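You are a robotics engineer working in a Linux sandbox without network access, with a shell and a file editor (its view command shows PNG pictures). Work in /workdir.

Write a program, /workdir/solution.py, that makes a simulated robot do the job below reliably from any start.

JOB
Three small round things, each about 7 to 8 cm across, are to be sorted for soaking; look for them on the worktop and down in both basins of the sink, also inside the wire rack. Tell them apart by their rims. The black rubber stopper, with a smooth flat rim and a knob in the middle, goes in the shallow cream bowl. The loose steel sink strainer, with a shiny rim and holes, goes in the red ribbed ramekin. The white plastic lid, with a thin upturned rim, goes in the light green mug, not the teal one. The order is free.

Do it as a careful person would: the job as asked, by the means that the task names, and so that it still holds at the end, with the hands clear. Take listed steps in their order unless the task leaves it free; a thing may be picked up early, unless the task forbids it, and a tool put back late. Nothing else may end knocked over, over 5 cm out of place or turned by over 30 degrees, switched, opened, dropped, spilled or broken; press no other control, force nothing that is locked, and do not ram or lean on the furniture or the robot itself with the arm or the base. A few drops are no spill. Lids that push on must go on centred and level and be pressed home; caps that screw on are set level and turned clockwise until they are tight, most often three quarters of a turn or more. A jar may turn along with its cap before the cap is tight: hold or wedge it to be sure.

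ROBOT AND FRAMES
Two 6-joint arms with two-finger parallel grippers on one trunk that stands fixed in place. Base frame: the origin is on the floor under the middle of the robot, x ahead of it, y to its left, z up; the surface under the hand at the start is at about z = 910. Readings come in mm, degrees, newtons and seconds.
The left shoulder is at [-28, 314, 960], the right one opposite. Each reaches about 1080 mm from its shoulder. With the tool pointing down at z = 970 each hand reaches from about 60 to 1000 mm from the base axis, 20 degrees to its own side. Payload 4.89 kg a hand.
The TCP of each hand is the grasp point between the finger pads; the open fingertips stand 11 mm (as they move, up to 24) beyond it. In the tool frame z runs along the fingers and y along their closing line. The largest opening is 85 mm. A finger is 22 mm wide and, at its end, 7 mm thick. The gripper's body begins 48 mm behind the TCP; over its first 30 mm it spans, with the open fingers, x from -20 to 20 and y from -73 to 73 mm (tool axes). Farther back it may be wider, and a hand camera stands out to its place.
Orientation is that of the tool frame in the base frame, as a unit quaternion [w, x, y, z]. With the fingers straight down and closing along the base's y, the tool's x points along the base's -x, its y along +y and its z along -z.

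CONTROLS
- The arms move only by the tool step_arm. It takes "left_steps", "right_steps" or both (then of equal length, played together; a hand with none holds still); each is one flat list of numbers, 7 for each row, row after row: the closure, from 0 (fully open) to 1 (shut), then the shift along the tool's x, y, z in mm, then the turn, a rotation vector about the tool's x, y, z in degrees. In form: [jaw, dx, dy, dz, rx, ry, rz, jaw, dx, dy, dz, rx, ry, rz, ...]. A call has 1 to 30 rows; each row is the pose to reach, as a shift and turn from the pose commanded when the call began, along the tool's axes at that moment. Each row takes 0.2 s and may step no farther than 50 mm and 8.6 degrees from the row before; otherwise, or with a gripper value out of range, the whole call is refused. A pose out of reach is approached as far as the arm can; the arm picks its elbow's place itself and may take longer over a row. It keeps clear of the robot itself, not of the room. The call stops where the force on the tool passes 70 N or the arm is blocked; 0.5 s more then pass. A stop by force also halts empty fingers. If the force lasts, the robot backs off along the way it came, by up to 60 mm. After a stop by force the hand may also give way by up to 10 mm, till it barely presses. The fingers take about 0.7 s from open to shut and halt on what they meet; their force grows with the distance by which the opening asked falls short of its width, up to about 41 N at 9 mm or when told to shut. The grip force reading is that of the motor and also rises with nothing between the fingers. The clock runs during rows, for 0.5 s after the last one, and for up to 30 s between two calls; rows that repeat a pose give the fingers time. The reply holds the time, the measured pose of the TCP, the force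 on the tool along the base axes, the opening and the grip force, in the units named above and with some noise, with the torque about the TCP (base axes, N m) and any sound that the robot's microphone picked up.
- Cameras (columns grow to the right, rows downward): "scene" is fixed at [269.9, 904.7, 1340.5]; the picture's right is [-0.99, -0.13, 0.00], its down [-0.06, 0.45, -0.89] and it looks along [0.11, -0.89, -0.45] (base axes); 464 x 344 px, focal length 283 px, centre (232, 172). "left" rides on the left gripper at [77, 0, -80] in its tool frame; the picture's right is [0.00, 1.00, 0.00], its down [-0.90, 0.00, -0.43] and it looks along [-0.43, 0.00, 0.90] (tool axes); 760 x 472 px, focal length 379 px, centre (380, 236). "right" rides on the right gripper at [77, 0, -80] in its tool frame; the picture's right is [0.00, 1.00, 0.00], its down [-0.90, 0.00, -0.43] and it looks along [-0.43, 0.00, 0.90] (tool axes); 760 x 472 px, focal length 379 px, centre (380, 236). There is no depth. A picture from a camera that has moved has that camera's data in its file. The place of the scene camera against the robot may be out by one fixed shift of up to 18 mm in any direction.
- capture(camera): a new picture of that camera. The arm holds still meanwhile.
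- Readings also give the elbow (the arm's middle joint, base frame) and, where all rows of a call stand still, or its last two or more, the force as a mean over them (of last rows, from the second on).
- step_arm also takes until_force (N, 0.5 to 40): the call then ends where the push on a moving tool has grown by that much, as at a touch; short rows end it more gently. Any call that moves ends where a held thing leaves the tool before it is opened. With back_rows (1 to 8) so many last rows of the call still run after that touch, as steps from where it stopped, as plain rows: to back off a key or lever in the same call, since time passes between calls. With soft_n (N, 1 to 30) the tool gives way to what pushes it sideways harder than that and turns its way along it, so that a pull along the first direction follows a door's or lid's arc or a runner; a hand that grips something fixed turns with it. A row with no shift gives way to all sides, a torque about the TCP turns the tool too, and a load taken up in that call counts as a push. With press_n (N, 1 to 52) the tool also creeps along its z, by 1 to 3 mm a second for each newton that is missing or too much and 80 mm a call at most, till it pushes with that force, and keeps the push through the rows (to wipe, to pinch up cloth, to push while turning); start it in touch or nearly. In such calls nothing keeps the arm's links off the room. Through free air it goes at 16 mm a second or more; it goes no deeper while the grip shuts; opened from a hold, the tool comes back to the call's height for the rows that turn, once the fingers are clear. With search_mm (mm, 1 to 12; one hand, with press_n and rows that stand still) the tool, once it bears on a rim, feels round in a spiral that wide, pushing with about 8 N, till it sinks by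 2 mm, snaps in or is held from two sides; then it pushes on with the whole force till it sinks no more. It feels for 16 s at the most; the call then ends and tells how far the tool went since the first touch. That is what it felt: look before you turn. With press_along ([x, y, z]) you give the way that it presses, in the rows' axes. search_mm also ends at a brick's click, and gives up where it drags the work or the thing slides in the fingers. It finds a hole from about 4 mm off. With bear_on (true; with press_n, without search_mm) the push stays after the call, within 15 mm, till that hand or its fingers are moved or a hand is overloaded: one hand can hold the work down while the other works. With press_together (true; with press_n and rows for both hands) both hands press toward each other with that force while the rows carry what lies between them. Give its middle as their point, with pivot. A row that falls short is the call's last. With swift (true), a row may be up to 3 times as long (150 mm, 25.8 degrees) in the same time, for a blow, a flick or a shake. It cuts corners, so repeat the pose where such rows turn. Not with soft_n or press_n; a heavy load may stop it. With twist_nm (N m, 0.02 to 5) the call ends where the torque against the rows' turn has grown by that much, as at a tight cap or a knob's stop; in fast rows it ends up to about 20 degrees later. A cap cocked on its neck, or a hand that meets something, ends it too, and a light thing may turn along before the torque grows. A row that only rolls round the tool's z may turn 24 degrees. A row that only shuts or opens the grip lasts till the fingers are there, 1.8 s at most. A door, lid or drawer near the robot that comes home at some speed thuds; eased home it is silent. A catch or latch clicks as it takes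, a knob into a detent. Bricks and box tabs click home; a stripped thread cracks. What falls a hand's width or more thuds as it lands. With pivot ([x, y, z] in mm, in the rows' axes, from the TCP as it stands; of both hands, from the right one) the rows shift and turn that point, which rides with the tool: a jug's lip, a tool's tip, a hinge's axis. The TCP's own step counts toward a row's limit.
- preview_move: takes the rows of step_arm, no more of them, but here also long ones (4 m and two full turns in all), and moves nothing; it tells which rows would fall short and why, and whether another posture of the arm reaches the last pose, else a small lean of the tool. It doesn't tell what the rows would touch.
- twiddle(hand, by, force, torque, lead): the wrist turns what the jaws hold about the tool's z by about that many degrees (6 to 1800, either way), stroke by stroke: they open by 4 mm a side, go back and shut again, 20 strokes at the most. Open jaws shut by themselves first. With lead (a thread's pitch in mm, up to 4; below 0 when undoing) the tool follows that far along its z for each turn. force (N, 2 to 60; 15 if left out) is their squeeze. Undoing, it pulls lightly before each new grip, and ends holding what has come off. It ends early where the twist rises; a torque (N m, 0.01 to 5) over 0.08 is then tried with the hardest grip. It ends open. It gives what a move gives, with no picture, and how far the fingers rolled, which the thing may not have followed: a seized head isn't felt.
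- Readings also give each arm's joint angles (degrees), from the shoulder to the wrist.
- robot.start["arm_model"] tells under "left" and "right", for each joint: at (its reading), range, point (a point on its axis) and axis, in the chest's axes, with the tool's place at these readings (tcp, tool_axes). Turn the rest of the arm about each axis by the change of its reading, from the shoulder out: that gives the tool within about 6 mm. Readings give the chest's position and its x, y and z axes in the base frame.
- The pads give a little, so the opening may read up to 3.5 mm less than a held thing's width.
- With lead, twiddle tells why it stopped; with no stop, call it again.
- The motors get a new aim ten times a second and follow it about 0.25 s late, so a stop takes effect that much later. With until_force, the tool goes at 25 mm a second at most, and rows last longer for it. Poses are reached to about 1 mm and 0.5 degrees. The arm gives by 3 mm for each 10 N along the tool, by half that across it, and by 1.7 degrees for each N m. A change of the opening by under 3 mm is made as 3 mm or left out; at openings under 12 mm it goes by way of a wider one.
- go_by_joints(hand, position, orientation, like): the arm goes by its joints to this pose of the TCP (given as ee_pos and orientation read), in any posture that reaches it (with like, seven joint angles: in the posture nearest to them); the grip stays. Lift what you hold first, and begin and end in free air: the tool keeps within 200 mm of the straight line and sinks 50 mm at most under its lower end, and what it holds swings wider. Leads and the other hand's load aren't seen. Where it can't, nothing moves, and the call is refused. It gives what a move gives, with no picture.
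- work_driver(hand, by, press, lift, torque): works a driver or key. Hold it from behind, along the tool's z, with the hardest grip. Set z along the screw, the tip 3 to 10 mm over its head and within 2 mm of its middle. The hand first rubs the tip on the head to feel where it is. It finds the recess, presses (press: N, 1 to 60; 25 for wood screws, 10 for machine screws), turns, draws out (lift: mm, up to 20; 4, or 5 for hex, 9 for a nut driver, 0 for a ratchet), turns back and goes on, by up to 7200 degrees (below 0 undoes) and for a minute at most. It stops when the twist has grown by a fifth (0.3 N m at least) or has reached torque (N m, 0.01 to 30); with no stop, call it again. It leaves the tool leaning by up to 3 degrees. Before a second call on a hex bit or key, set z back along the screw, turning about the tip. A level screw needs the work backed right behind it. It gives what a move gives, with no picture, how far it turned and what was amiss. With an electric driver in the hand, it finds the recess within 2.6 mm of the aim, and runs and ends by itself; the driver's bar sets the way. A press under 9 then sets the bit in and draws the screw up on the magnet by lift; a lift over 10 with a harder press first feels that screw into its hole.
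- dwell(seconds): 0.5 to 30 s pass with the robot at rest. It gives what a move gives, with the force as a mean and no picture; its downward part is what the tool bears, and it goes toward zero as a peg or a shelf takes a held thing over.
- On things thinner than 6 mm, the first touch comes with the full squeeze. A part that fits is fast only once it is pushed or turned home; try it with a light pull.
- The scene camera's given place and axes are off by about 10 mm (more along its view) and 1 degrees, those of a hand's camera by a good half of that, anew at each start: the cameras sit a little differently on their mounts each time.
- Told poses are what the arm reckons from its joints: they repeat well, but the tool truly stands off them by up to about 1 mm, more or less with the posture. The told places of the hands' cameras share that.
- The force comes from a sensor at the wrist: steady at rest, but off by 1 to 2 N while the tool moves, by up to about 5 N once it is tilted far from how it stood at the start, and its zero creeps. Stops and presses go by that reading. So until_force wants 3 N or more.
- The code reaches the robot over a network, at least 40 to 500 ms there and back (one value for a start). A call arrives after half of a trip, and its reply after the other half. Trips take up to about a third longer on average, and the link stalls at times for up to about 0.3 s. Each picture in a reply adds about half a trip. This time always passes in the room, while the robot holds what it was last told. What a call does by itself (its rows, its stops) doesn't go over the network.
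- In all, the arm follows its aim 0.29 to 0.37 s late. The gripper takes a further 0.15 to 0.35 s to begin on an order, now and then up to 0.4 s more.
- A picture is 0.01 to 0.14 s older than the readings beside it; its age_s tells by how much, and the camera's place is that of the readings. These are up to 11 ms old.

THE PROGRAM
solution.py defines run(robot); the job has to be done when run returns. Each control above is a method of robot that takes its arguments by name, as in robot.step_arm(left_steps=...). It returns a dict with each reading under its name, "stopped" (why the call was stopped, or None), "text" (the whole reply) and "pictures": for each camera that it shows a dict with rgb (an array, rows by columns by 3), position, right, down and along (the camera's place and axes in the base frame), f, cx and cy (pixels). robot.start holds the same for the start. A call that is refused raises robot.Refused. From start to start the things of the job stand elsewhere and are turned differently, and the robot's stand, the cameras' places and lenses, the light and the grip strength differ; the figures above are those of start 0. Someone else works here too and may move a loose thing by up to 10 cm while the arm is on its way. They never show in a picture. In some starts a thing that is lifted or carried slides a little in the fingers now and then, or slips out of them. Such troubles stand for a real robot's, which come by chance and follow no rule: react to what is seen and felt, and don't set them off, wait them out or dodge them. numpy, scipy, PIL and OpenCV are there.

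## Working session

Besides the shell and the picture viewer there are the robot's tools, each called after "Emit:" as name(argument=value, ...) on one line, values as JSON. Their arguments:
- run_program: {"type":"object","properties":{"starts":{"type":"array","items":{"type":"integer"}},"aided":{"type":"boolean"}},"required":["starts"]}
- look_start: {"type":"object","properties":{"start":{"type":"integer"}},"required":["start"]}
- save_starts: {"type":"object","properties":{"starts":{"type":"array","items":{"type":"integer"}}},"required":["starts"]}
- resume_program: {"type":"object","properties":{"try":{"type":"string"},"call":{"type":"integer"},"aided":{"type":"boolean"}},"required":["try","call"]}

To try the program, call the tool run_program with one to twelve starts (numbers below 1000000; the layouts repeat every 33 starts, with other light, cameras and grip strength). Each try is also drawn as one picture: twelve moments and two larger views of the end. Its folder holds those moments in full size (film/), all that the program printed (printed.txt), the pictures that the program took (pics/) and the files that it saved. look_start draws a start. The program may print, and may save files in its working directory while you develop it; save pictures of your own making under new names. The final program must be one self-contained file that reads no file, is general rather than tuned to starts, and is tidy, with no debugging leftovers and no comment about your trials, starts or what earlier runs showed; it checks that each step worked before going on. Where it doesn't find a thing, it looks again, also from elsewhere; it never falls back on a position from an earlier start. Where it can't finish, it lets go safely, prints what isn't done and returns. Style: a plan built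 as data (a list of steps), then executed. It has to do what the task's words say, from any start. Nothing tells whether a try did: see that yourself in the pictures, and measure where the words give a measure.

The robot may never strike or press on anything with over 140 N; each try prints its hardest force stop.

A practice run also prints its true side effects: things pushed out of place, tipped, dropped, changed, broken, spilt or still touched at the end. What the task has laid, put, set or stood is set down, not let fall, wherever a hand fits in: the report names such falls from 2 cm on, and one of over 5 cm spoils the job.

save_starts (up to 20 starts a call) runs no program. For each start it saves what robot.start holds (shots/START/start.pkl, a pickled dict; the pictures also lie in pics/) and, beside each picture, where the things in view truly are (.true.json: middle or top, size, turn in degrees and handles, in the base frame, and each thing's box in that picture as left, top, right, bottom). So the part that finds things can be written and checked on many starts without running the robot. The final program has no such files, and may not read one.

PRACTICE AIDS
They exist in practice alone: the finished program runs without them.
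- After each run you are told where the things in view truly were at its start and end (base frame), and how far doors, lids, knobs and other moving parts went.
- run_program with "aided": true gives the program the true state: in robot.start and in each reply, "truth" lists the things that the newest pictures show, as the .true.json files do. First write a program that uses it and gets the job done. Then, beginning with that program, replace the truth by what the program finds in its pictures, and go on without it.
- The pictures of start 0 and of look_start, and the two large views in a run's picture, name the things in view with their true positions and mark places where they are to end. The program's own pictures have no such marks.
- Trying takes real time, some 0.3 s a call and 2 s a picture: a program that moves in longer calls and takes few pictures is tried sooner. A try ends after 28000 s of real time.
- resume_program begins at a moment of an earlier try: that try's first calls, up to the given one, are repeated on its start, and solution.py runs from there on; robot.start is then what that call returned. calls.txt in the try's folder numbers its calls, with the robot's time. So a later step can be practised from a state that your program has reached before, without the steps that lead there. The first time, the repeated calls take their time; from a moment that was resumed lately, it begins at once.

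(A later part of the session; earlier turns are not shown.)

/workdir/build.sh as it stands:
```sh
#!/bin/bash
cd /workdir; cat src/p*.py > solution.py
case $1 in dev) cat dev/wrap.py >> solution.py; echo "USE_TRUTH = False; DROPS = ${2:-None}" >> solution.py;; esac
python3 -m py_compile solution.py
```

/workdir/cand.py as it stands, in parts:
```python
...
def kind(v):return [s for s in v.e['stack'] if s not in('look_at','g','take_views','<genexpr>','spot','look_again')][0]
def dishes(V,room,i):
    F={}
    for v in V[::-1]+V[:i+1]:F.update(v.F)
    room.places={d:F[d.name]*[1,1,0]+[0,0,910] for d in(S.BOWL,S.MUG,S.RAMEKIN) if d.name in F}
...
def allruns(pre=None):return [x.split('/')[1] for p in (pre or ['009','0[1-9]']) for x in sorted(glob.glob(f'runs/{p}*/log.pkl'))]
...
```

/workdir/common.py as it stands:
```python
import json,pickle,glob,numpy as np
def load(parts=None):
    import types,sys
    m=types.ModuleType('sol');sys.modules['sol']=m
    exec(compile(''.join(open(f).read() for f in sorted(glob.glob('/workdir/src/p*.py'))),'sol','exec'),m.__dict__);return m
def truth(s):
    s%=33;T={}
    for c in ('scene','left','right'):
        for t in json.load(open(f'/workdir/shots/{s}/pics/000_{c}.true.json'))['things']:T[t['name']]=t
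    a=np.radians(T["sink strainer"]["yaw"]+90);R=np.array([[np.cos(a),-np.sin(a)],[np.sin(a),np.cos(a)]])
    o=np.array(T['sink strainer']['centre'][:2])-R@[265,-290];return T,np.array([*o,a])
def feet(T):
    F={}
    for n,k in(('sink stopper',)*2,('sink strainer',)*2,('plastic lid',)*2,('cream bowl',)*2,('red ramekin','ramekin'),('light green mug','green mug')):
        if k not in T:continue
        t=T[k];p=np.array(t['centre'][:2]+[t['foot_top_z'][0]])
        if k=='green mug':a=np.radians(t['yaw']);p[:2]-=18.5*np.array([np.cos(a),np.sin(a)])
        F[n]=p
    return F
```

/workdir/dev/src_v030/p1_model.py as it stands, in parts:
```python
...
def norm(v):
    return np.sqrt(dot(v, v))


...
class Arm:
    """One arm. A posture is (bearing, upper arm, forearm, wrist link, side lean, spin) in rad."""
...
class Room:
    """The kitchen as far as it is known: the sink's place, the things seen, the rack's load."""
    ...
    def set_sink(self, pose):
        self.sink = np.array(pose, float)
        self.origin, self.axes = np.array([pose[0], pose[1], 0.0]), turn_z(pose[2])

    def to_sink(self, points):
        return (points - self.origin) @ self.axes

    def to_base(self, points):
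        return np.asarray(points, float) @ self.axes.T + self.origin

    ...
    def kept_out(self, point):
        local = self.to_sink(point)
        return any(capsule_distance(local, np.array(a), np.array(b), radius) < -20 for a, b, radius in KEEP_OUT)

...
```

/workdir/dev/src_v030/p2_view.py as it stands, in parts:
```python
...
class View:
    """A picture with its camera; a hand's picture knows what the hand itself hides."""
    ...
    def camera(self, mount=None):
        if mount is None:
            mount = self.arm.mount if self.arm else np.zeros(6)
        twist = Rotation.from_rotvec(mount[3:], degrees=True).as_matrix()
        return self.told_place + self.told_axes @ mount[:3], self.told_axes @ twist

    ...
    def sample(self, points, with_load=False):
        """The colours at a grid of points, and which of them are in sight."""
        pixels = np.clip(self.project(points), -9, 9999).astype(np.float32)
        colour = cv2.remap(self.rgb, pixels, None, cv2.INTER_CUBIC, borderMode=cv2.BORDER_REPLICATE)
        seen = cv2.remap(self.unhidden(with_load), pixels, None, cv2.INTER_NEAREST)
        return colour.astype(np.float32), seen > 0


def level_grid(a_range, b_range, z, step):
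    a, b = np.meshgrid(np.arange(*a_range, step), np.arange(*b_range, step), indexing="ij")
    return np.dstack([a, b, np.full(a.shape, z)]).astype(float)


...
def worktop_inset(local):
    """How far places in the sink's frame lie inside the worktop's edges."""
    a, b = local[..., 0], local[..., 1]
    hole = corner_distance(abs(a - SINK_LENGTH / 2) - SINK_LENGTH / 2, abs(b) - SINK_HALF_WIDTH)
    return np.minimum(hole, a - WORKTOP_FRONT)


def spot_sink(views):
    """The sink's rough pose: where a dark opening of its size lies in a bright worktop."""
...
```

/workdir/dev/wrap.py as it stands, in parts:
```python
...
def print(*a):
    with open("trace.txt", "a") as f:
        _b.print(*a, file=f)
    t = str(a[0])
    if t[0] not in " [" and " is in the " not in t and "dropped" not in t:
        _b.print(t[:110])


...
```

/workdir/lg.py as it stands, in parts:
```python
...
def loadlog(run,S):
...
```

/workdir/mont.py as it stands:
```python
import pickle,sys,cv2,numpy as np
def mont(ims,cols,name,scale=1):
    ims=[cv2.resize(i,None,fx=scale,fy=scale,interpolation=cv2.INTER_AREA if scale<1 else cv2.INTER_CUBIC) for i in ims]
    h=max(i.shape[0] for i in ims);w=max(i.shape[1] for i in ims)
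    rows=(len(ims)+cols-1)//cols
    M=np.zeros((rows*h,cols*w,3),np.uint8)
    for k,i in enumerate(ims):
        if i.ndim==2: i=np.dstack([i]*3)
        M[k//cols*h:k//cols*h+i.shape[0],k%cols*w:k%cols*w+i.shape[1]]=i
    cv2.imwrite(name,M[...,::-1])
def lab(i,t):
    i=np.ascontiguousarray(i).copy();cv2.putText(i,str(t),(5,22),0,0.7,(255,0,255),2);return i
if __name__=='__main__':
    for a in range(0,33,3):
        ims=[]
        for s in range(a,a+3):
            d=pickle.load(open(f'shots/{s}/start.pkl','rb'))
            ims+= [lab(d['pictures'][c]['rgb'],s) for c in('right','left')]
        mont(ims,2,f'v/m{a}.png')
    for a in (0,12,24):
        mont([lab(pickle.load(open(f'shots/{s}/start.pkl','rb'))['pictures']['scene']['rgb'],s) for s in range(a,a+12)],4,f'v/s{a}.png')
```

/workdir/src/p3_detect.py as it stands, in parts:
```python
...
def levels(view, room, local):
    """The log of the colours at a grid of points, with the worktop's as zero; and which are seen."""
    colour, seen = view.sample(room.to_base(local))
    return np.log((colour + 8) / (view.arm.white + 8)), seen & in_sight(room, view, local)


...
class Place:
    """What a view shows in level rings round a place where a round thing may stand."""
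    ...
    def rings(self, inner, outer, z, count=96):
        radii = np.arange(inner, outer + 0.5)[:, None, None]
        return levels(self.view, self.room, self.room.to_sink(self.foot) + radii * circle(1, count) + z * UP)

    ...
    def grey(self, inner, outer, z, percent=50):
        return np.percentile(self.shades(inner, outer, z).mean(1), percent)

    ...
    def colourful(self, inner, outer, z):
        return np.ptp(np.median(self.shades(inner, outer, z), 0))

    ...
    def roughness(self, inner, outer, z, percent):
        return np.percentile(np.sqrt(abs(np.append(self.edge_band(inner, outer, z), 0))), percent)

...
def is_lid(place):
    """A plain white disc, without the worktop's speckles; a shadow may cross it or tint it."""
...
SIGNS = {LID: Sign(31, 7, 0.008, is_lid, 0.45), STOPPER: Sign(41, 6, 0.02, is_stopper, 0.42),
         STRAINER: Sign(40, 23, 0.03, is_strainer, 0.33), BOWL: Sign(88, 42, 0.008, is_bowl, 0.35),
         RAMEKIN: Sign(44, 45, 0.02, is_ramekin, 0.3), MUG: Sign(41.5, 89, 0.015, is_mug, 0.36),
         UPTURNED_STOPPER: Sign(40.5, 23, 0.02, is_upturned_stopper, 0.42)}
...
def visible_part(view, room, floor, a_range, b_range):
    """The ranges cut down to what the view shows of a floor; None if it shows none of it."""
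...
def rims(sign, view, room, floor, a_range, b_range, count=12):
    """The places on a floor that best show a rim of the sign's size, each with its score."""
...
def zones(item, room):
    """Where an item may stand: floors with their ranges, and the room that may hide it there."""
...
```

Emit:
save_starts(starts=[6080,6081,6082,6083,6084,6085,6086,6087,6088,6089,6090,6091,6092,6093,6094,6095,6096,6097,6098,6099])

```text
shots/6080: start.pkl, pics/000_scene.true.json, pics/000_right.true.json, pics/000_left.true.json
shots/6081: start.pkl, pics/000_scene.true.json, pics/000_right.true.json, pics/000_left.true.json
shots/6082: start.pkl, pics/000_scene.true.json, pics/000_right.true.json, pics/000_left.true.json
shots/6083: start.pkl, pics/000_scene.true.json, pics/000_right.true.json, pics/000_left.true.json
shots/6084: start.pkl, pics/000_scene.true.json, pics/000_right.true.json, pics/000_left.true.json
shots/6085: start.pkl, pics/000_scene.true.json, pics/000_right.true.json, pics/000_left.true.json
shots/6086: start.pkl, pics/000_scene.true.json, pics/000_right.true.json, pics/000_left.true.json
shots/6087: start.pkl, pics/000_scene.true.json, pics/000_right.true.json, pics/000_left.true.json
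shots/6088: start.pkl, pics/000_scene.true.json, pics/000_right.true.json, pics/000_left.true.json
shots/6089: start.pkl, pics/000_scene.true.json, pics/000_right.true.json, pics/000_left.true.json
shots/6090: start.pkl, pics/000_scene.true.json, pics/000_right.true.json, pics/000_left.true.json
shots/6091: start.pkl, pics/000_scene.true.json, pics/000_right.true.json, pics/000_left.true.json
shots/6092: start.pkl, pics/000_scene.true.json, pics/000_right.true.json, pics/000_left.true.json
shots/6093: start.pkl, pics/000_scene.true.json, pics/000_right.true.json, pics/000_left.true.json
shots/6094: start.pkl, pics/000_scene.true.json, pics/000_right.true.json, pics/000_left.true.json
shots/6095: start.pkl, pics/000_scene.true.json, pics/000_right.true.json, pics/000_left.true.json
shots/6096: start.pkl, pics/000_scene.true.json, pics/000_right.true.json, pics/000_left.true.json
shots/6097: start.pkl, pics/000_scene.true.json, pics/000_right.true.json, pics/000_left.true.json
shots/6098: start.pkl, pics/000_scene.true.json, pics/000_right.true.json, pics/000_left.true.json
shots/6099: start.pkl, pics/000_scene.true.json, pics/000_right.true.json, pics/000_left.true.json
```

Emit:
save_starts(starts=[6100,6101,6102,6103,6104,6105,6106,6107,6108,6109,6110,6111,6112,6113,6114,6115,6116,6117,6118,6119])

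```text
shots/6100: start.pkl, pics/000_scene.true.json, pics/000_right.true.json, pics/000_left.true.json
shots/6101: start.pkl, pics/000_scene.true.json, pics/000_right.true.json, pics/000_left.true.json
shots/6102: start.pkl, pics/000_scene.true.json, pics/000_right.true.json, pics/000_left.true.json
shots/6103: start.pkl, pics/000_scene.true.json, pics/000_right.true.json, pics/000_left.true.json
shots/6104: start.pkl, pics/000_scene.true.json, pics/000_right.true.json, pics/000_left.true.json
shots/6105: start.pkl, pics/000_scene.true.json, pics/000_right.true.json, pics/000_left.true.json
shots/6106: start.pkl, pics/000_scene.true.json, pics/000_right.true.json, pics/000_left.true.json
shots/6107: start.pkl, pics/000_scene.true.json, pics/000_right.true.json, pics/000_left.true.json
shots/6108: start.pkl, pics/000_scene.true.json, pics/000_right.true.json, pics/000_left.true.json
shots/6109: start.pkl, pics/000_scene.true.json, pics/000_right.true.json, pics/000_left.true.json
shots/6110: start.pkl, pics/000_scene.true.json, pics/000_right.true.json, pics/000_left.true.json
shots/6111: start.pkl, pics/000_scene.true.json, pics/000_right.true.json, pics/000_left.true.json
shots/6112: start.pkl, pics/000_scene.true.json, pics/000_right.true.json, pics/000_left.true.json
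shots/6113: start.pkl, pics/000_scene.true.json, pics/000_right.true.json, pics/000_left.true.json
shots/6114: start.pkl, pics/000_scene.true.json, pics/000_right.true.json, pics/000_left.true.json
shots/6115: start.pkl, pics/000_scene.true.json, pics/000_right.true.json, pics/000_left.true.json
shots/6116: start.pkl, pics/000_scene.true.json, pics/000_right.true.json, pics/000_left.true.json
shots/6117: start.pkl, pics/000_scene.true.json, pics/000_right.true.json, pics/000_left.true.json
shots/6118: start.pkl, pics/000_scene.true.json, pics/000_right.true.json, pics/000_left.true.json
shots/6119: start.pkl, pics/000_scene.true.json, pics/000_right.true.json, pics/000_left.true.json
```

Emit:
save_starts(starts=[6120,6121,6122,6123,6124,6125,6126,6127,6128,6129,6130,6131,6132,6133,6134,6135,6136,6137,6138,6139])

```text
shots/6120: start.pkl, pics/000_scene.true.json, pics/000_right.true.json, pics/000_left.true.json
shots/6121: start.pkl, pics/000_scene.true.json, pics/000_right.true.json, pics/000_left.true.json
shots/6122: start.pkl, pics/000_scene.true.json, pics/000_right.true.json, pics/000_left.true.json
shots/6123: start.pkl, pics/000_scene.true.json, pics/000_right.true.json, pics/000_left.true.json
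shots/6124: start.pkl, pics/000_scene.true.json, pics/000_right.true.json, pics/000_left.true.json
shots/6125: start.pkl, pics/000_scene.true.json, pics/000_right.true.json, pics/000_left.true.json
shots/6126: start.pkl, pics/000_scene.true.json, pics/000_right.true.json, pics/000_left.true.json
shots/6127: start.pkl, pics/000_scene.true.json, pics/000_right.true.json, pics/000_left.true.json
shots/6128: start.pkl, pics/000_scene.true.json, pics/000_right.true.json, pics/000_left.true.json
shots/6129: start.pkl, pics/000_scene.true.json, pics/000_right.true.json, pics/000_left.true.json
shots/6130: start.pkl, pics/000_scene.true.json, pics/000_right.true.json, pics/000_left.true.json
shots/6131: start.pkl, pics/000_scene.true.json, pics/000_right.true.json, pics/000_left.true.json
shots/6132: start.pkl, pics/000_scene.true.json, pics/000_right.true.json, pics/000_left.true.json
shots/6133: start.pkl, pics/000_scene.true.json, pics/000_right.true.json, pics/000_left.true.json
shots/6134: start.pkl, pics/000_scene.true.json, pics/000_right.true.json, pics/000_left.true.json
shots/6135: start.pkl, pics/000_scene.true.json, pics/000_right.true.json, pics/000_left.true.json
shots/6136: start.pkl, pics/000_scene.true.json, pics/000_right.true.json, pics/000_left.true.json
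shots/6137: start.pkl, pics/000_scene.true.json, pics/000_right.true.json, pics/000_left.true.json
shots/6138: start.pkl, pics/000_scene.true.json, pics/000_right.true.json, pics/000_left.true.json
shots/6139: start.pkl, pics/000_scene.true.json, pics/000_right.true.json, pics/000_left.true.json
```

```bash
cd /workdir; cat sk2.py | head -30
```

```text
from sk import *
def f(run):
    o=base(run);V,A=views(run);V0,R,L=split(V)
    for h in A:A[h].mount=o['m'][h]
    t=time.time();rng=np.random.default_rng(len(run)+int(run[:3])+int(run.split('start')[1]))
    a=S.fit_sink(R,o['rough']);b=S.fit_sink(R+L,a);c=S.fit_sink(R+L,o['k']+rng.uniform(-1,1,3)*[100,100,.06])
    return dict(o,a=a,b=b,c=c,t=time.time()-t)
O=Pool(2).map(f,runs(),1);print(np.mean([o['t'] for o in O]))
for key in('a','b','c'):
    E=np.array([err(o[key],o['k']) for o in O]);d=np.hypot(*E.T[:2]);print(key,np.percentile(d,[50,90,100]),[(O[i]['run'],E[i]) for i in np.argsort(-d)[:6]])
```

```bash
cd /workdir && cat > light.py <<'EOF'
from common import *
import cv2
from multiprocessing import Pool
S=load();cv2.setNumThreads(1)
def f(s):
    st=pickle.load(open(f'shots/{s}/start.pkl','rb'));T,k=truth(s)
    A={h:S.Arm(h,st) for h in('left','right')};room=S.Room([]);room.set_sink(k)
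    V={n:S.View(p,A.get(n)) for n,p in st['pictures'].items()}
    r=S.spot_sink(list(V.values()));o=dict(s=s,sink=np.hypot(*(r-k)[:2]),yaw=abs(np.degrees(r[2]-k[2])))
    loc=S.level_grid((-100,420),(-1050,600),910,4);ok=S.worktop_inset(loc)>15
    for n,v in V.items():
        c,seen=v.sample(room.to_base(loc));m=seen&ok&(c.min(-1)>70)
        if m.sum()<200:continue
        c=c[m];med=np.median(c,0);g=c.mean(1)
        o[n+'_bright']=med.mean();o[n+'_sat']=(c.max(1)>252).mean();o[n+'_warm']=np.log(med[0]/med[2]);o[n+'_green']=np.log(med[1]**2/med[0]/med[2])/2
        sh=c[g<np.percentile(g,10)].mean(0);o[n+'_shadewarm']=np.log(sh[0]/sh[2])-o[n+'_warm'];o[n+'_shade']=np.log(np.percentile(g,8)/np.median(g))
        im=v.rgb.astype(np.float32).mean(-1);hp=im-cv2.GaussianBlur(im,(0,0),1)
        o[n+'_noise']=np.percentile(abs(hp),40);o[n+'_sharp']=np.percentile(abs(hp),99.5)
    return o
if __name__=='__main__':
    O=Pool(2).map(f,range(6000,6140));pickle.dump(O,open('light.pkl','wb'))
    for k in sorted({k for o in O for k in o}-{'s'}):
        X=sorted((o[k],o['s']) for o in O if k in o)
        print(k,len(X),[(s,round(float(v),2)) for v,s in X[:3]],round(float(X[len(X)//2][0]),2),[(s,round(float(v),2)) for v,s in X[-3:]])
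EOF
time python3 light.py
```

```text
left_bright 140 [(6024, 153.33), (6052, 176.33), (6116, 176.33)] 231.0 [(6095, 254.67), (6079, 255.0), (6092, 255.0)]
left_green 140 [(6038, -0.01), (6061, -0.0), (6032, 0.0)] 0.02 [(6114, 0.06), (6046, 0.06), (6084, 0.07)]
left_noise 140 [(6092, 0.3), (6079, 0.34), (6095, 0.35)] 0.76 [(6128, 1.26), (6005, 1.27), (6077, 1.33)]
left_sat 140 [(6004, 0.0), (6006, 0.0), (6015, 0.0)] 0.0 [(6092, 0.96), (6079, 0.96), (6071, 0.96)]
left_shade 140 [(6057, -0.57), (6081, -0.51), (6133, -0.51)] -0.21 [(6071, -0.01), (6092, -0.01), (6079, -0.01)]
left_shadewarm 140 [(6037, -0.02), (6079, -0.02), (6070, -0.02)] 0.08 [(6073, 0.33), (6097, 0.35), (6133, 0.36)]
left_sharp 140 [(6024, 15.44), (6052, 15.51), (6000, 15.58)] 34.9 [(6003, 67.87), (6043, 68.45), (6128, 71.42)]
left_warm 140 [(6099, -0.2), (6046, -0.16), (6014, -0.14)] -0.02 [(6117, 0.18), (6085, 0.22), (6084, 0.24)]
right_bright 140 [(6093, 162.0), (6068, 167.33), (6017, 169.33)] 215.33 [(6103, 252.0), (6020, 252.33), (6049, 253.67)]
right_green 140 [(6070, -0.01), (6019, -0.0), (6074, 0.0)] 0.02 [(6104, 0.05), (6095, 0.06), (6044, 0.06)]
right_noise 140 [(6020, 0.38), (6027, 0.44), (6042, 0.44)] 0.81 [(6110, 1.38), (6094, 1.42), (6102, 1.48)]
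right_sat 140 [(6001, 0.0), (6006, 0.0), (6007, 0.0)] 0.05 [(6103, 0.62), (6020, 0.68), (6123, 0.76)]
right_shade 140 [(6088, -0.66), (6054, -0.63), (6121, -0.59)] -0.39 [(6110, -0.17), (6042, -0.14), (6019, -0.14)]
right_shadewarm 140 [(6139, -0.01), (6106, 0.01), (6093, 0.04)] 0.2 [(6132, 0.32), (6054, 0.34), (6118, 0.36)]
right_sharp 140 [(6040, 13.26), (6121, 14.39), (6132, 15.19)] 30.45 [(6090, 62.77), (6049, 66.58), (6030, 68.02)]
right_warm 140 [(6098, -0.19), (6070, -0.18), (6101, -0.18)] -0.04 [(6115, 0.09), (6116, 0.11), (6085, 0.18)]
scene_bright 140 [(6062, 164.33), (6115, 169.0), (6085, 182.33)] 234.33 [(6137, 253.33), (6124, 254.0), (6003, 254.67)]
scene_green 140 [(6021, -0.01), (6040, -0.01), (6065, -0.01)] 0.02 [(6052, 0.06), (6062, 0.07), (6108, 0.07)]
scene_noise 140 [(6003, 0.56), (6062, 0.59), (6053, 0.6)] 1.07 [(6072, 1.59), (6055, 1.76), (6017, 1.85)]
scene_sat 140 [(6035, 0.0), (6041, 0.0), (6074, 0.0)] 0.09 [(6124, 0.79), (6053, 0.82), (6003, 0.83)]
scene_shade 140 [(6021, -0.75), (6119, -0.75), (6020, -0.74)] -0.49 [(6099, -0.25), (6053, -0.25), (6077, -0.24)]
scene_shadewarm 140 [(6062, -0.12), (6060, -0.07), (6069, -0.03)] 0.12 [(6064, 0.28), (6121, 0.29), (6113, 0.3)]
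scene_sharp 140 [(6046, 38.15), (6089, 38.79), (6139, 39.46)] 63.36 [(6103, 96.88), (6098, 98.91), (6092, 104.92)]
scene_warm 140 [(6139, -0.16), (6135, -0.14), (6087, -0.13)] -0.03 [(6116, 0.13), (6115, 0.14), (6062, 0.28)]
sink 140 [(6118, 0.28), (6046, 0.32), (6117, 1.05)] 16.16 [(6048, 62.55), (6047, 65.49), (6062, 88.16)]
yaw 140 [(6000, 0.0), (6001, 0.0), (6003, 0.0)] 2.5 [(6059, 5.0), (6047, 7.5), (6114, 7.5)]
real	2m31.183s
user	4m42.066s
sys	0m2.670s
```

```bash
cd /workdir && ./build.sh dev
```

```text
(no output)
```

Emit:
run_program(starts=[5011,6024,6092,6133,6118,6054,6084,6085,6123,6020,6062,6121], aided=true)

```text
start 5011: the program ran to its end; ended at 354 s after 112 calls; force stops 0; side effects: none; picture: runs/039_start5011/film.png
truly, at the start (base frame, mm): sink stopper middle [947.0, 423.0, 650.0], turned -65.0 degrees; cream bowl middle [750.0, -378.0, 932.0], turned -90.0 degrees; sink strainer middle [838.0, 23.0, 671.0], turned -90.0 degrees; ramekin middle [521.0, -297.0, 933.0], turned 71.0 degrees; plastic lid middle [754.0, -241.0, 915.0], turned -95.0 degrees; green mug middle [778.0, -557.0, 955.0], turned -76.0 degrees
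truly, at the end (base frame, mm): sink stopper middle [751.0, -380.0, 929.0], turned -126.0 degrees; cream bowl middle [750.0, -378.0, 932.0], turned -90.0 degrees; sink strainer middle [521.0, -299.0, 951.0], turned -105.0 degrees; ramekin middle [521.0, -297.0, 933.0], turned 71.0 degrees; green mug middle [778.0, -557.0, 955.0], turned -76.0 degrees
truly, parts that move: tap lever turns from 0 (shut) to 30 (open) degrees: -0 at the start, -0 to -0 on the way, -0 at the end; temperature collar turns from 0 (shut) to 90 (open) degrees: -0 at the start, -0 to -0 on the way, -0 at the end; tap spout turns from 0 (shut) to 60 (open) degrees: 0 at the start, 0 to 0 on the way, 0 at the end; soap pump slides from 0 (shut) to 13 (open) mm: -0 at the start, -0 to -0 on the way, -0 at the end; grinding plate turns from 0 (shut) to 360 (open) degrees: 0 at the start, 0 to 0 on the way, 0 at the end
the fingers missed the sink stopper
[(True, 1.1, 0), (True, 1.8, 0), (True, 2.2, 4)]

start 6024: the program ran to its end; ended at 322 s after 91 calls; force stops 0; side effects: none; picture: runs/039_start6024/film.png
truly, at the start (base frame, mm): sink stopper middle [759.0, 399.0, 650.0], turned 0.0 degrees; cream bowl middle [600.0, -138.0, 932.0], turned -90.0 degrees; sink strainer middle [688.0, 23.0, 671.0], turned -90.0 degrees; ramekin middle [445.0, -338.0, 933.0], turned -103.0 degrees; plastic lid middle [463.0, -117.0, 915.0], turned -80.0 degrees; green mug middle [588.0, -325.0, 955.0], turned 116.0 degrees
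truly, at the end (base frame, mm): sink stopper middle [602.0, -137.0, 929.0], turned -46.0 degrees; cream bowl middle [600.0, -138.0, 932.0], turned -90.0 degrees; sink strainer middle [446.0, -336.0, 951.0], turned -121.0 degrees; ramekin middle [445.0, -338.0, 933.0], turned -103.0 degrees; plastic lid middle [597.0, -341.0, 922.0], turned -102.0 degrees; green mug middle [588.0, -325.0, 955.0], turned 116.0 degrees
truly, parts that move: tap lever turns from 0 (shut) to 30 (open) degrees: -0 at the start, -0 to -0 on the way, -0 at the end; temperature collar turns from 0 (shut) to 90 (open) degrees: -0 at the start, -0 to -0 on the way, -0 at the end; tap spout turns from 0 (shut) to 60 (open) degrees: 0 at the start, 0 to 0 on the way, 0 at the end; disposer button slides from 0 (shut) to 5 (open) mm: -0 at the start, -0 to -0 on the way, -0 at the end; grinding plate turns from 0 (shut) to 360 (open) degrees: 0 at the start, 0 to 0 on the way, 0 at the end
[(True, 1.9, 0), (True, 1.5, 0), (True, 1.8, 3)]

start 6092: the program ran to its end; ended at 334 s after 105 calls; force stops 0; side effects: none; picture: runs/039_start6092/film.png
truly, at the start (base frame, mm): sink stopper middle [831.0, 894.0, 650.0], turned -11.0 degrees; cream bowl middle [877.0, 14.0, 932.0], turned -10.0 degrees; sink strainer middle [788.0, 323.0, 671.0], turned -90.0 degrees; ramekin middle [460.0, -126.0, 933.0], turned -1.0 degrees; plastic lid middle [561.0, 181.0, 915.0], turned -154.0 degrees; green mug middle [605.0, -318.0, 955.0], turned -50.0 degrees
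truly, at the end (base frame, mm): sink stopper middle [878.0, 16.0, 929.0], turned -91.0 degrees; cream bowl middle [877.0, 14.0, 932.0], turned -10.0 degrees; sink strainer middle [461.0, -124.0, 951.0], turned -134.0 degrees; ramekin middle [460.0, -126.0, 933.0], turned -1.0 degrees; plastic lid middle [594.0, -303.0, 922.0], turned 156.0 degrees; green mug middle [605.0, -318.0, 955.0], turned -50.0 degrees
truly, parts that move: disposer button slides from 0 (shut) to 5 (open) mm: -0 at the start, -0 to -0 on the way, -0 at the end; tap lever turns from 0 (shut) to 30 (open) degrees: -0 at the start, -0 to -0 on the way, -0 at the end; temperature collar turns from 0 (shut) to 90 (open) degrees: -0 at the start, -0 to -0 on the way, -0 at the end; tap spout turns from 0 (shut) to 60 (open) degrees: 0 at the start, 0 to 0 on the way, 0 at the end; soap pump slides from 0 (shut) to 13 (open) mm: -0 at the start, -0 to -0 on the way, -0 at the end; grinding plate turns from 0 (shut) to 360 (open) degrees: 0 at the start, 0 to 0 on the way, 0 at the end
the fingers missed the plastic lid
[(True, 1.2, 0), (True, 1.6, 0), (True, 2.2, 3)]

start 6133: the program ran to its end; ended at 369 s after 113 calls; force stops 0; side effects: none; picture: runs/039_start6133/film.png
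truly, at the start (base frame, mm): sink stopper middle [947.0, 423.0, 650.0], turned -65.0 degrees; cream bowl middle [750.0, -378.0, 932.0], turned -90.0 degrees; sink strainer middle [838.0, 23.0, 671.0], turned -90.0 degrees; ramekin middle [521.0, -297.0, 933.0], turned 71.0 degrees; plastic lid middle [754.0, -241.0, 915.0], turned -95.0 degrees; green mug middle [778.0, -557.0, 955.0], turned -76.0 degrees
truly, at the end (base frame, mm): sink stopper middle [751.0, -380.0, 929.0], turned -125.0 degrees; cream bowl middle [750.0, -378.0, 932.0], turned -90.0 degrees; sink strainer middle [522.0, -298.0, 951.0], turned -61.0 degrees; ramekin middle [521.0, -297.0, 933.0], turned 71.0 degrees; green mug middle [778.0, -557.0, 955.0], turned -76.0 degrees
truly, parts that move: dishwasher program dial turns from 0 (shut) to 240 (open) degrees: 0 at the start, 0 to 0 on the way, 0 at the end; tap lever turns from 0 (shut) to 30 (open) degrees: -0 at the start, -0 to -0 on the way, -0 at the end; temperature collar turns from 0 (shut) to 90 (open) degrees: -0 at the start, -0 to -0 on the way, -0 at the end; tap spout turns from 0 (shut) to 60 (open) degrees: 0 at the start, 0 to 0 on the way, 0 at the end; soap pump slides from 0 (shut) to 13 (open) mm: -0 at the start, -0 to -0 on the way, -0 at the end; grinding plate turns from 0 (shut) to 360 (open) degrees: 0 at the start, 0 to 0 on the way, 0 at the end
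the fingers missed the plastic lid
[(True, 1.0, 0), (True, 2.0, 0), (True, 2.2, 3)]

start 6118: the program ran to its end; ended at 482 s after 128 calls; force stops 0; side effects: none; picture: runs/039_start6118/film.png
truly, at the start (base frame, mm): sink stopper middle [313.0, 952.0, 650.0], turned -147.0 degrees; cream bowl middle [747.0, 158.0, 932.0], turned -128.0 degrees; sink strainer middle [647.0, 608.0, 671.0], turned -45.0 degrees; ramekin middle [1001.0, -24.0, 933.0], turned 1.0 degrees; plastic lid middle [862.0, 49.0, 915.0], turned -142.0 degrees; green mug middle [1045.0, 210.0, 955.0], turned -53.0 degrees
truly, at the end (base frame, mm): sink stopper middle [747.0, 160.0, 929.0], turned 120.0 degrees; cream bowl middle [747.0, 158.0, 932.0], turned -128.0 degrees; sink strainer middle [1004.0, -23.0, 950.0], turned -116.0 degrees; ramekin middle [1001.0, -24.0, 933.0], turned 1.0 degrees; green mug middle [1045.0, 210.0, 955.0], turned -53.0 degrees
truly, parts that move: tap lever turns from 0 (shut) to 30 (open) degrees: -0 at the start, -0 to -0 on the way, -0 at the end; temperature collar turns from 0 (shut) to 90 (open) degrees: -0 at the start, -0 to -0 on the way, -0 at the end; tap spout turns from 0 (shut) to 60 (open) degrees: 0 at the start, 0 to 0 on the way, 0 at the end; soap pump slides from 0 (shut) to 13 (open) mm: -0 at the start, -0 to -0 on the way, -0 at the end; grinding plate turns from 0 (shut) to 360 (open) degrees: 0 at the start, 0 to 0 on the way, 0 at the end
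the plastic lid slipped out of the fingers
the sink strainer is not where it was
[(True, 2.0, 0), (True, 1.6, 0), (True, 1.9, 7)]

start 6054: the program ran to its end; ended at 723 s after 226 calls; force stops 0; side effects: none; picture: runs/039_start6054/film.png
truly, at the start (base frame, mm): sink stopper middle [776.0, 430.0, 650.0], turned 92.0 degrees; cream bowl middle [825.0, -358.0, 932.0], turned 147.0 degrees; sink strainer middle [837.0, -27.0, 671.0], turned -90.0 degrees; ramekin middle [631.0, -560.0, 933.0], turned 77.0 degrees; plastic lid middle [573.0, -228.0, 915.0], turned -128.0 degrees; green mug middle [855.0, -609.0, 955.0], turned -131.0 degrees
truly, at the end (base frame, mm): sink stopper middle [825.0, -358.0, 929.0], turned -15.0 degrees; cream bowl middle [825.0, -358.0, 932.0], turned 147.0 degrees; sink strainer middle [633.0, -562.0, 951.0], turned -135.0 degrees; ramekin middle [631.0, -560.0, 933.0], turned 78.0 degrees; plastic lid middle [573.0, -228.0, 915.0], turned -128.0 degrees; green mug middle [855.0, -609.0, 955.0], turned -131.0 degrees
truly, parts that move: dishwasher program dial turns from 0 (shut) to 240 (open) degrees: 0 at the start, 0 to 0 on the way, 0 at the end; tap lever turns from 0 (shut) to 30 (open) degrees: -0 at the start, -0 to -0 on the way, -0 at the end; tap spout turns from 0 (shut) to 60 (open) degrees: 0 at the start, 0 to 0 on the way, 0 at the end; right cupboard drawer slides from 0 (shut) to 555 (open) mm: 0 at the start, 0 to 0 on the way, 0 at the end; disposer button slides from 0 (shut) to 5 (open) mm: -0 at the start, -0 to -0 on the way, -0 at the end; grinding plate turns from 0 (shut) to 360 (open) degrees: 0 at the start, 0 to 0 on the way, 0 at the end; right sink cupboard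 door turns from 0 (shut) to 108 (open) degrees: 0 at the start, 0 to 0 on the way, 0 at the end; left sink cupboard door turns from 0 (shut) to 108 (open) degrees: 0 at the start, 0 to 0 on the way, 0 at the end
the left camera cannot get a view of that place
sort: the plastic lid is nowhere to be seen
the plastic lid is NOT in the light green mug
[(False, 0.2, 0), (True, 2.0, 0), (True, 2.3, 4)]

start 6084: the program ran to its end; ended at 305 s after 95 calls; force stops 0; side effects: none; picture: runs/039_start6084/film.png
truly, at the start (base frame, mm): sink stopper middle [578.0, 435.0, 650.0], turned 67.0 degrees; cream bowl middle [486.0, -170.0, 932.0], turned -90.0 degrees; sink strainer middle [637.0, 73.0, 671.0], turned -90.0 degrees; ramekin middle [331.0, -394.0, 933.0], turned 28.0 degrees; plastic lid middle [307.0, -171.0, 915.0], turned 44.0 degrees; green mug middle [606.0, -396.0, 955.0], turned -146.0 degrees; tap spout middle [780.0, 388.0, 1233.0], turned to 0.0 degrees (shut 0.0, open 60.0)
truly, at the end (base frame, mm): sink stopper middle [486.0, -169.0, 929.0], turned 4.0 degrees; cream bowl middle [486.0, -170.0, 932.0], turned -90.0 degrees; sink strainer middle [335.0, -393.0, 951.0], turned -138.0 degrees; ramekin middle [333.0, -395.0, 933.0], turned 30.0 degrees; plastic lid middle [622.0, -385.0, 922.0], turned 7.0 degrees; green mug middle [606.0, -396.0, 955.0], turned -146.0 degrees
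truly, parts that move: tap spout turns from 0 (shut) to 60 (open) degrees: 0 at the start, 0 to 0 on the way, 0 at the end; tap lever turns from 0 (shut) to 30 (open) degrees: -0 at the start, -0 to -0 on the way, -0 at the end; temperature collar turns from 0 (shut) to 90 (open) degrees: -0 at the start, -0 to -0 on the way, -0 at the end; grinding plate turns from 0 (shut) to 360 (open) degrees: 0 at the start, 0 to 0 on the way, 0 at the end; disposer button slides from 0 (shut) to 5 (open) mm: -0 at the start, -0 to -0 on the way, -0 at the end
[(True, 1.2, 0), (True, 1.9, 0), (True, 2.1, 6)]

start 6085: the program ran to its end; ended at 1227 s after 394 calls; force stops 0; side effects: none; picture: runs/039_start6085/film.png
truly, at the start (base frame, mm): sink stopper middle [313.0, 952.0, 650.0], turned -147.0 degrees; cream bowl middle [747.0, 158.0, 932.0], turned -128.0 degrees; sink strainer middle [647.0, 608.0, 671.0], turned -45.0 degrees; ramekin middle [1001.0, -24.0, 933.0], turned 1.0 degrees; plastic lid middle [862.0, 49.0, 915.0], turned -142.0 degrees; green mug middle [1045.0, 210.0, 955.0], turned -53.0 degrees
truly, at the end (base frame, mm): sink stopper middle [670.0, 225.0, 951.0], turned 161.0 degrees; cream bowl middle [747.0, 158.0, 932.0], turned -128.0 degrees; sink strainer middle [1005.0, -23.0, 951.0], turned -101.0 degrees; ramekin middle [1002.0, -25.0, 933.0], turned 1.0 degrees; plastic lid middle [1035.0, 225.0, 922.0], turned -143.0 degrees; green mug middle [1045.0, 211.0, 955.0], turned -53.0 degrees
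truly, parts that move: tap lever turns from 0 (shut) to 30 (open) degrees: -0 at the start, -0 to -0 on the way, -0 at the end; disposer button slides from 0 (shut) to 5 (open) mm: -0 at the start, -0 to -0 on the way, -0 at the end; temperature collar turns from 0 (shut) to 90 (open) degrees: -0 at the start, -0 to -0 on the way, -0 at the end; tap spout turns from 0 (shut) to 60 (open) degrees: 0 at the start, 0 to 0 on the way, 0 at the end; soap pump slides from 0 (shut) to 13 (open) mm: -0 at the start, -0 to -0 on the way, -0 at the end; grinding plate turns from 0 (shut) to 360 (open) degrees: 0 at the start, 0 to 0 on the way, 0 at the end; right sink cupboard door turns from 0 (shut) to 108 (open) degrees: 0 at the start, 0 to 0 on the way, 0 at the end
the sink stopper slipped out of the fingers
the right camera cannot get a view of that place
the right camera cannot get a view of that place
the right camera cannot get a view of that place
the right camera cannot get a view of that place
the right camera cannot get a view of that place
the sink stopper is nowhere to be seen
the right camera cannot get a view of that place
the right camera cannot get a view of that place
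the right camera cannot get a view of that place
the right camera cannot get a view of that place
the right camera cannot get a view of that place
the upturned sink stopper is nowhere to be seen
the right camera cannot get a view of that place
the right camera cannot get a view of that place
the right camera cannot get a view of that place
the right camera cannot get a view of that place
the right camera cannot get a view of that place
sort: the sink stopper is nowhere to be seen
the sink strainer is not where it was
the sink stopper is NOT in the cream bowl
[(True, 2.0, 0), (False, 0.5, 63), (False, 0.5, 63), (True, 1.5, 6)]

start 6123: the program ran to its end; ended at 322 s after 100 calls; force stops 0; side effects: none; picture: runs/039_start6123/film.png
truly, at the start (base frame, mm): sink stopper middle [759.0, 399.0, 650.0], turned 0.0 degrees; cream bowl middle [600.0, -138.0, 932.0], turned -90.0 degrees; sink strainer middle [688.0, 23.0, 671.0], turned -90.0 degrees; ramekin middle [445.0, -338.0, 933.0], turned -103.0 degrees; plastic lid middle [463.0, -117.0, 915.0], turned -80.0 degrees; green mug middle [588.0, -325.0, 955.0], turned 116.0 degrees; tap spout middle [830.0, 338.0, 1233.0], turned to 0.0 degrees (shut 0.0, open 60.0)
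truly, at the end (base frame, mm): sink stopper middle [601.0, -137.0, 929.0], turned -46.0 degrees; cream bowl middle [600.0, -138.0, 932.0], turned -90.0 degrees; sink strainer middle [444.0, -337.0, 951.0], turned -91.0 degrees; ramekin middle [445.0, -338.0, 933.0], turned -103.0 degrees; plastic lid middle [597.0, -340.0, 922.0], turned -99.0 degrees; green mug middle [588.0, -325.0, 955.0], turned 116.0 degrees
truly, parts that move: tap spout turns from 0 (shut) to 60 (open) degrees: 0 at the start, 0 to 0 on the way, 0 at the end; tap lever turns from 0 (shut) to 30 (open) degrees: -0 at the start, -0 to -0 on the way, -0 at the end; temperature collar turns from 0 (shut) to 90 (open) degrees: -0 at the start, -0 to -0 on the way, -0 at the end; soap pump slides from 0 (shut) to 13 (open) mm: -0 at the start, -0 to -0 on the way, -0 at the end; grinding plate turns from 0 (shut) to 360 (open) degrees: 0 at the start, 0 to 0 on the way, 0 at the end; disposer button slides from 0 (shut) to 5 (open) mm: -0 at the start, -0 to -0 on the way, -0 at the end
the fingers missed the plastic lid
[(True, 1.3, 0), (True, 1.5, 0), (True, 2.1, 2)]

start 6020: the program ran to its end; ended at 407 s after 120 calls; force stops 0; side effects: none; picture: runs/039_start6020/film.png
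truly, at the start (base frame, mm): sink stopper middle [829.0, 388.0, 650.0], turned 31.0 degrees; cream bowl middle [800.0, -271.0, 932.0], turned -90.0 degrees; sink strainer middle [887.0, -77.0, 671.0], turned -90.0 degrees; ramekin middle [552.0, -517.0, 933.0], turned -178.0 degrees; plastic lid middle [557.0, -234.0, 915.0], turned 105.0 degrees; green mug middle [993.0, -398.0, 955.0], turned -25.0 degrees
truly, at the end (base frame, mm): sink stopper middle [800.0, -270.0, 929.0], turned -134.0 degrees; cream bowl middle [800.0, -271.0, 932.0], turned -90.0 degrees; sink strainer middle [552.0, -516.0, 951.0], turned -134.0 degrees; ramekin middle [552.0, -517.0, 933.0], turned -178.0 degrees; green mug middle [993.0, -398.0, 955.0], turned -25.0 degrees
truly, parts that move: dishwasher power button slides from 0 (shut) to 2 (open) mm: -0 at the start, -0 to -0 on the way, -0 at the end; dishwasher program dial turns from 0 (shut) to 240 (open) degrees: 0 at the start, 0 to 0 on the way, 0 at the end; tap lever turns from 0 (shut) to 30 (open) degrees: -0 at the start, -0 to -0 on the way, -0 at the end; temperature collar turns from 0 (shut) to 90 (open) degrees: -0 at the start, -0 to -0 on the way, -0 at the end; tap spout turns from 0 (shut) to 60 (open) degrees: 0 at the start, 0 to 0 on the way, 0 at the end; soap pump slides from 0 (shut) to 13 (open) mm: -0 at the start, -0 to -0 on the way, -0 at the end; disposer button slides from 0 (shut) to 5 (open) mm: -0 at the start, -0 to -0 on the way, -0 at the end; grinding plate turns from 0 (shut) to 360 (open) degrees: 0 at the start, 0 to 0 on the way, 0 at the end
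the fingers missed the plastic lid
[(True, 1.5, 0), (True, 2.0, 0), (True, 2.2, 2)]

start 6062: the program ran to its end; ended at 297 s after 87 calls; force stops 0; side effects: none; picture: runs/039_start6062/film.png
truly, at the start (base frame, mm): sink stopper middle [501.0, 358.0, 650.0], turned 51.0 degrees; cream bowl middle [550.0, -227.0, 932.0], turned -90.0 degrees; sink strainer middle [637.0, -27.0, 671.0], turned -90.0 degrees; ramekin middle [328.0, -473.0, 933.0], turned 101.0 degrees; plastic lid middle [340.0, -74.0, 915.0], turned -58.0 degrees; green mug middle [509.0, -434.0, 955.0], turned 111.0 degrees; juice glass middle [800.0, -510.0, 956.0], turned -90.0 degrees
truly, at the end (base frame, mm): sink stopper middle [549.0, -227.0, 929.0], turned 28.0 degrees; cream bowl middle [550.0, -227.0, 932.0], turned -90.0 degrees; sink strainer middle [330.0, -473.0, 951.0], turned -150.0 degrees; ramekin middle [328.0, -473.0, 933.0], turned 101.0 degrees; plastic lid middle [517.0, -451.0, 922.0], turned -109.0 degrees; green mug middle [509.0, -434.0, 955.0], turned 111.0 degrees
truly, parts that move: disposer button slides from 0 (shut) to 5 (open) mm: -0 at the start, -0 to -0 on the way, -0 at the end; tap lever turns from 0 (shut) to 30 (open) degrees: -0 at the start, -0 to -0 on the way, -0 at the end; temperature collar turns from 0 (shut) to 90 (open) degrees: -0 at the start, -0 to -0 on the way, -0 at the end; tap spout turns from 0 (shut) to 60 (open) degrees: 0 at the start, 0 to 0 on the way, 0 at the end; soap pump slides from 0 (shut) to 13 (open) mm: -0 at the start, -0 to -0 on the way, -0 at the end; grinding plate turns from 0 (shut) to 360 (open) degrees: 0 at the start, 0 to 0 on the way, 0 at the end
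[(True, 1.2, 0), (True, 2.0, 0), (True, 2.3, 3)]

start 6121: the program ran to its end; ended at 292 s after 86 calls; force stops 0; side effects: none; picture: runs/039_start6121/film.png
truly, at the start (base frame, mm): sink stopper middle [313.0, 964.0, 650.0], turned 33.0 degrees; cream bowl middle [827.0, 349.0, 932.0], turned 54.0 degrees; sink strainer middle [647.0, 608.0, 671.0], turned -45.0 degrees; ramekin middle [743.0, 91.0, 933.0], turned -54.0 degrees; plastic lid middle [624.0, 187.0, 915.0], turned -117.0 degrees; green mug middle [900.0, 46.0, 955.0], turned 68.0 degrees
truly, at the end (base frame, mm): sink stopper middle [825.0, 350.0, 929.0], turned -42.0 degrees; cream bowl middle [827.0, 349.0, 932.0], turned 54.0 degrees; sink strainer middle [742.0, 91.0, 951.0], turned -105.0 degrees; ramekin middle [743.0, 91.0, 933.0], turned -54.0 degrees; green mug middle [900.0, 46.0, 955.0], turned 67.0 degrees
truly, parts that move: tap lever turns from 0 (shut) to 30 (open) degrees: -0 at the start, -0 to -0 on the way, -0 at the end; temperature collar turns from 0 (shut) to 90 (open) degrees: -0 at the start, -0 to -0 on the way, -0 at the end; tap spout turns from 0 (shut) to 60 (open) degrees: 0 at the start, 0 to 0 on the way, 0 at the end; grinding plate turns from 0 (shut) to 360 (open) degrees: 0 at the start, 0 to 0 on the way, 0 at the end
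[(True, 2.0, 0), (True, 1.8, 0), (True, 1.7, 3)]
```

```bash
cd /workdir; cat > lidv.py <<'EOF'
from cand import *
V,room,A,D=loadlog(sys.argv[1],S)
np.set_printoptions(precision=2,suppress=True,linewidth=200);ims=[]
for v in V:
    t=v.F.get('plastic lid')
    if t is None or t[2]>913:continue
    dishes(V,room,v.index)
    t=t*[1,1,0]+[0,0,910]
    rg=[(m-15,m+15) for m in room.to_sink(t)[:2]]
    c=list(S.rims(S.SIGNS[S.LID],v,room,910.,*rg))
    s,p=c[0] if c else (0,t);P=S.Place(v,room,p)
    if not P.rings(0,24,7)[1].any():continue
    print(v.index,v.arm.name,kind(v),f'rim {s:.2f} test {S.is_lid(P):.2f} grey {P.grey(0,24,7):.2f} round {P.grey(36,46,0):.2f} rough {P.roughness(4,22,7,90)*np.exp(P.grey(0,24,7)):.3f} col {P.colourful(0,24,7):.2f}')
    g=S.level_grid((-100,100),(-100,100),7,1);ims.append(lab(np.ascontiguousarray(np.clip(v.sample(t+g)[0],0,255).astype(np.uint8)),str(v.index)))
mont(ims[:24],8,'v/a.png',1)
EOF
python3 lidv.py 039_start6054
```

```text
1 right calibrate rim 0.74 test 0.35 grey 0.21 round 0.10 rough 0.029 col 0.04
2 right calibrate rim 0.43 test 0.00 grey 0.09 round 0.05 rough 0.036 col 0.06
4 left calibrate rim 0.58 test 0.40 grey 0.15 round -0.00 rough 0.028 col 0.01
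5 left calibrate rim 0.52 test 0.82 grey 0.17 round 0.13 rough 0.012 col 0.02
6 left calibrate rim 0.63 test 0.38 grey 0.12 round -0.05 rough 0.029 col 0.01
7 left calibrate rim 0.54 test 0.75 grey 0.15 round 0.08 rough 0.022 col 0.02
19 right look_for rim 0.63 test 0.36 grey 0.18 round 0.06 rough 0.029 col 0.03
27 right look_for rim 0.72 test 0.52 grey 0.15 round 0.02 rough 0.026 col 0.03
39 right look_for rim 0.62 test 0.30 grey 0.22 round 0.12 rough 0.030 col 0.05
51 left look_for rim 0.54 test 0.57 grey 0.13 round 0.10 rough 0.022 col 0.02
54 right look_for rim 0.58 test 0.57 grey 0.21 round 0.07 rough 0.025 col 0.02
63 right look_for rim 0.64 test 0.40 grey 0.14 round 0.02 rough 0.028 col 0.03
67 right take rim 0.85 test 0.80 grey 0.13 round -0.30 rough 0.026 col 0.04
71 right take rim 0.79 test 0.80 grey 0.05 round -0.36 rough 0.035 col 0.07
```

View /workdir/v/a.png

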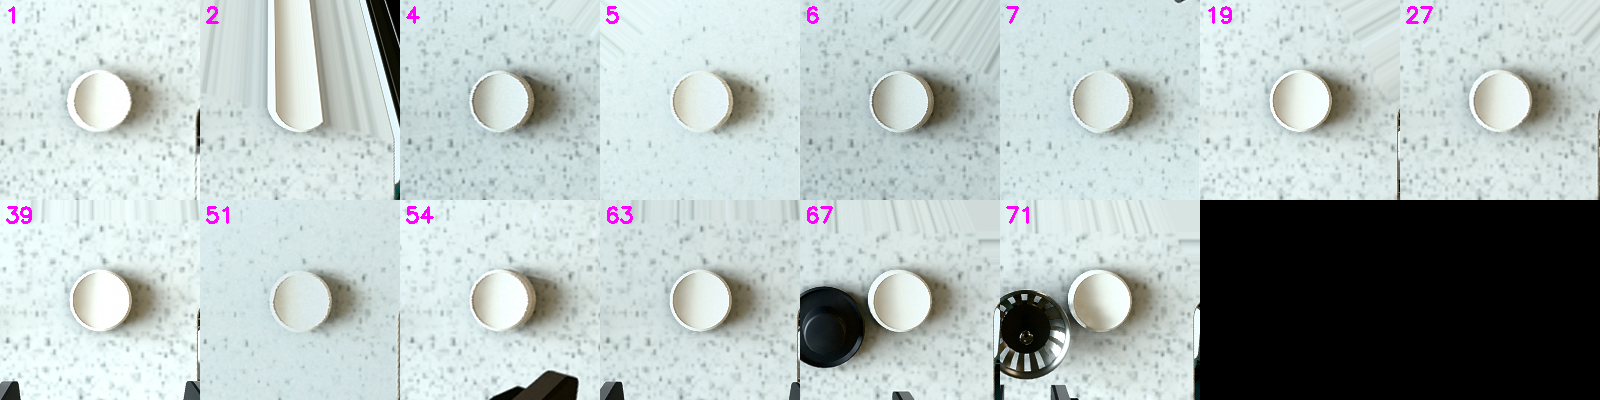

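```bash
cd /workdir && cat > lidp.py <<'EOF'
# lid candidates with patches, cached per run
from cand import *
def feats(r):
    f=f'cache/lp_{r}.pk'
    if os.path.exists(f):return pickle.load(open(f,'rb'))
    V,room,A,D=loadlog(r,S);o=[];it=S.LID
    for v in V[:34]:
        if not v.T or v.hold and v.hold.thing is it:continue
        dishes(V,room,v.index);t=v.F.get(it.name)
        odd=t is not None and (v.T[it.name].get('tilt',0)%180>15 or t[2]>913 or t[2]<900)
        for floor,rg,rm in S.zones(it,room):
            rg=S.visible_part(v,rm,floor,*rg)
            for s,p in S.rims(S.SIGNS[it],v,rm,floor,*rg) if rg else []:
                if room.kept_out(p+[0,0,10]):continue
                l=0 if t is None else 2 if odd and S.norm((p-t)[:2])<45 else 1 if S.norm(p-t)<12 else 0
                if not l and s<.25:continue
                P=S.Place(v,rm,p);g=P.grey(0,24,7)
                if not l and not(g>-1.6 and P.colourful(0,24,7)<.7):continue
                lev,seen=S.levels(v,rm,room.to_sink(p)+S.level_grid((-60,61),(-60,61),7,1))
                o.append(dict(l=l,run=r,i=v.index,p=p,t=t,loc=room.to_sink(p),dist=S.norm(p-v.camera()[0]),s=s,kind=kind(v),tilt=v.T.get(it.name,{}).get('tilt'),
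                  grey=g,round=P.grey(36,46,0),rough=P.roughness(4,22,7,90),col=P.colourful(0,24,7),lev=lev.astype(np.float16),seen=seen))
    pickle.dump(o,open(f,'wb'));return o
if __name__=='__main__':
    t=time.time();O=sum(Pool(2).map(feats,allruns(),1),[]);print(len(O),time.time()-t)
EOF
python3 lidp.py
```

```text
Still running in the background as job /tmp/bash_jobs.1000/ba8707a328e1 (pid 13579).
```

```bash
cd /workdir && grep -n "slipped" -B14 -A6 runs/039_start6085/trace.txt | cut -c1-230; python3 lg.py 039_start6085 22:30
```

```text
58-[60 t183 cpu2] look_for ['sink stopper']  -> False
59-      pic 22 sink stopper 0.74 [312.6 953.2 638. ] err [-0.4  1.2  0. ] at [273. 187. 638.] tilt 0
60-[63 t198 cpu4] look_for ['sink stopper']  -> True
61-[63 t198 cpu6] search ['sink stopper']  
62-[63 t198 cpu1] choose_leg ['sink stopper', 'cream bowl']  -> ('left', None)
63-[64 t201 cpu0] set_gap [] left tcp [350.6 993.6 750.4] lean 16 gap 60.5 F [0.2, 0.0, -0.2] 
64-      pic 23 sink stopper 1.12 [312.6 953.4 638. ] err [-0.4  1.4  0. ] at [273. 187. 638.] tilt 0
65-      pic 23 sink stopper 1.13 [312.6 953.5 638. ] err [-0.4  1.5  0. ] at [273. 187. 638.] tilt 0
66-      pic 23 upturned sink stopper 0.00 None 
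67-[68 t213 cpu0] feel_towards [] left tcp [313.5 954.  672. ] lean 0 gap 60.5 F [0.1, 0.2, 0.2] aim [312.6 953.4 672.2] -> False
68-[69 t215 cpu0] set_gap [] left tcp [313.6 954.  673. ] lean 0 gap 27.9 F [-0.1, 0.4, 2.9] 
69-[70 t218 cpu1] take ['sink stopper'] left tcp [313.2 953.3 812.7] lean 0 gap 27.6 F [-0.5, 0.3, -0.8] 
70-   call 72 STOPPED stopped in row 9 (left hand): the held thing left the tool; the commanded pose is now the measured one 18.0 85.2
71-[72 t228 cpu0] put_in ['cream bowl'] left tcp [ 712.2  188.3 1037. ] lean 0 gap 18.0 F [-0.6, 0.3, 0.3] -> raised
72:the sink stopper slipped out of the fingers
73-[76 t235 cpu2] look_for ['sink stopper']  -> False
74-      pic 26 cream bowl 1.27 [747.3 160.4 910. ] err [0.3 2.4 0. ] at [  16. -681.  910.] tilt 0
75-      inside sink stopper 0.5 truth False
76-      pic 27 cream bowl 1.38 [747.5 159.9 910. ] err [0.5 1.9 0. ] at [  16. -681.  910.] tilt 0
77-      inside sink stopper 0.53 truth False
78-      pic 28 cream bowl 1.20 [747.2 160.1 910. ] err [0.2 2.1 0. ] at [  16. -681.  910.] tilt 0
```

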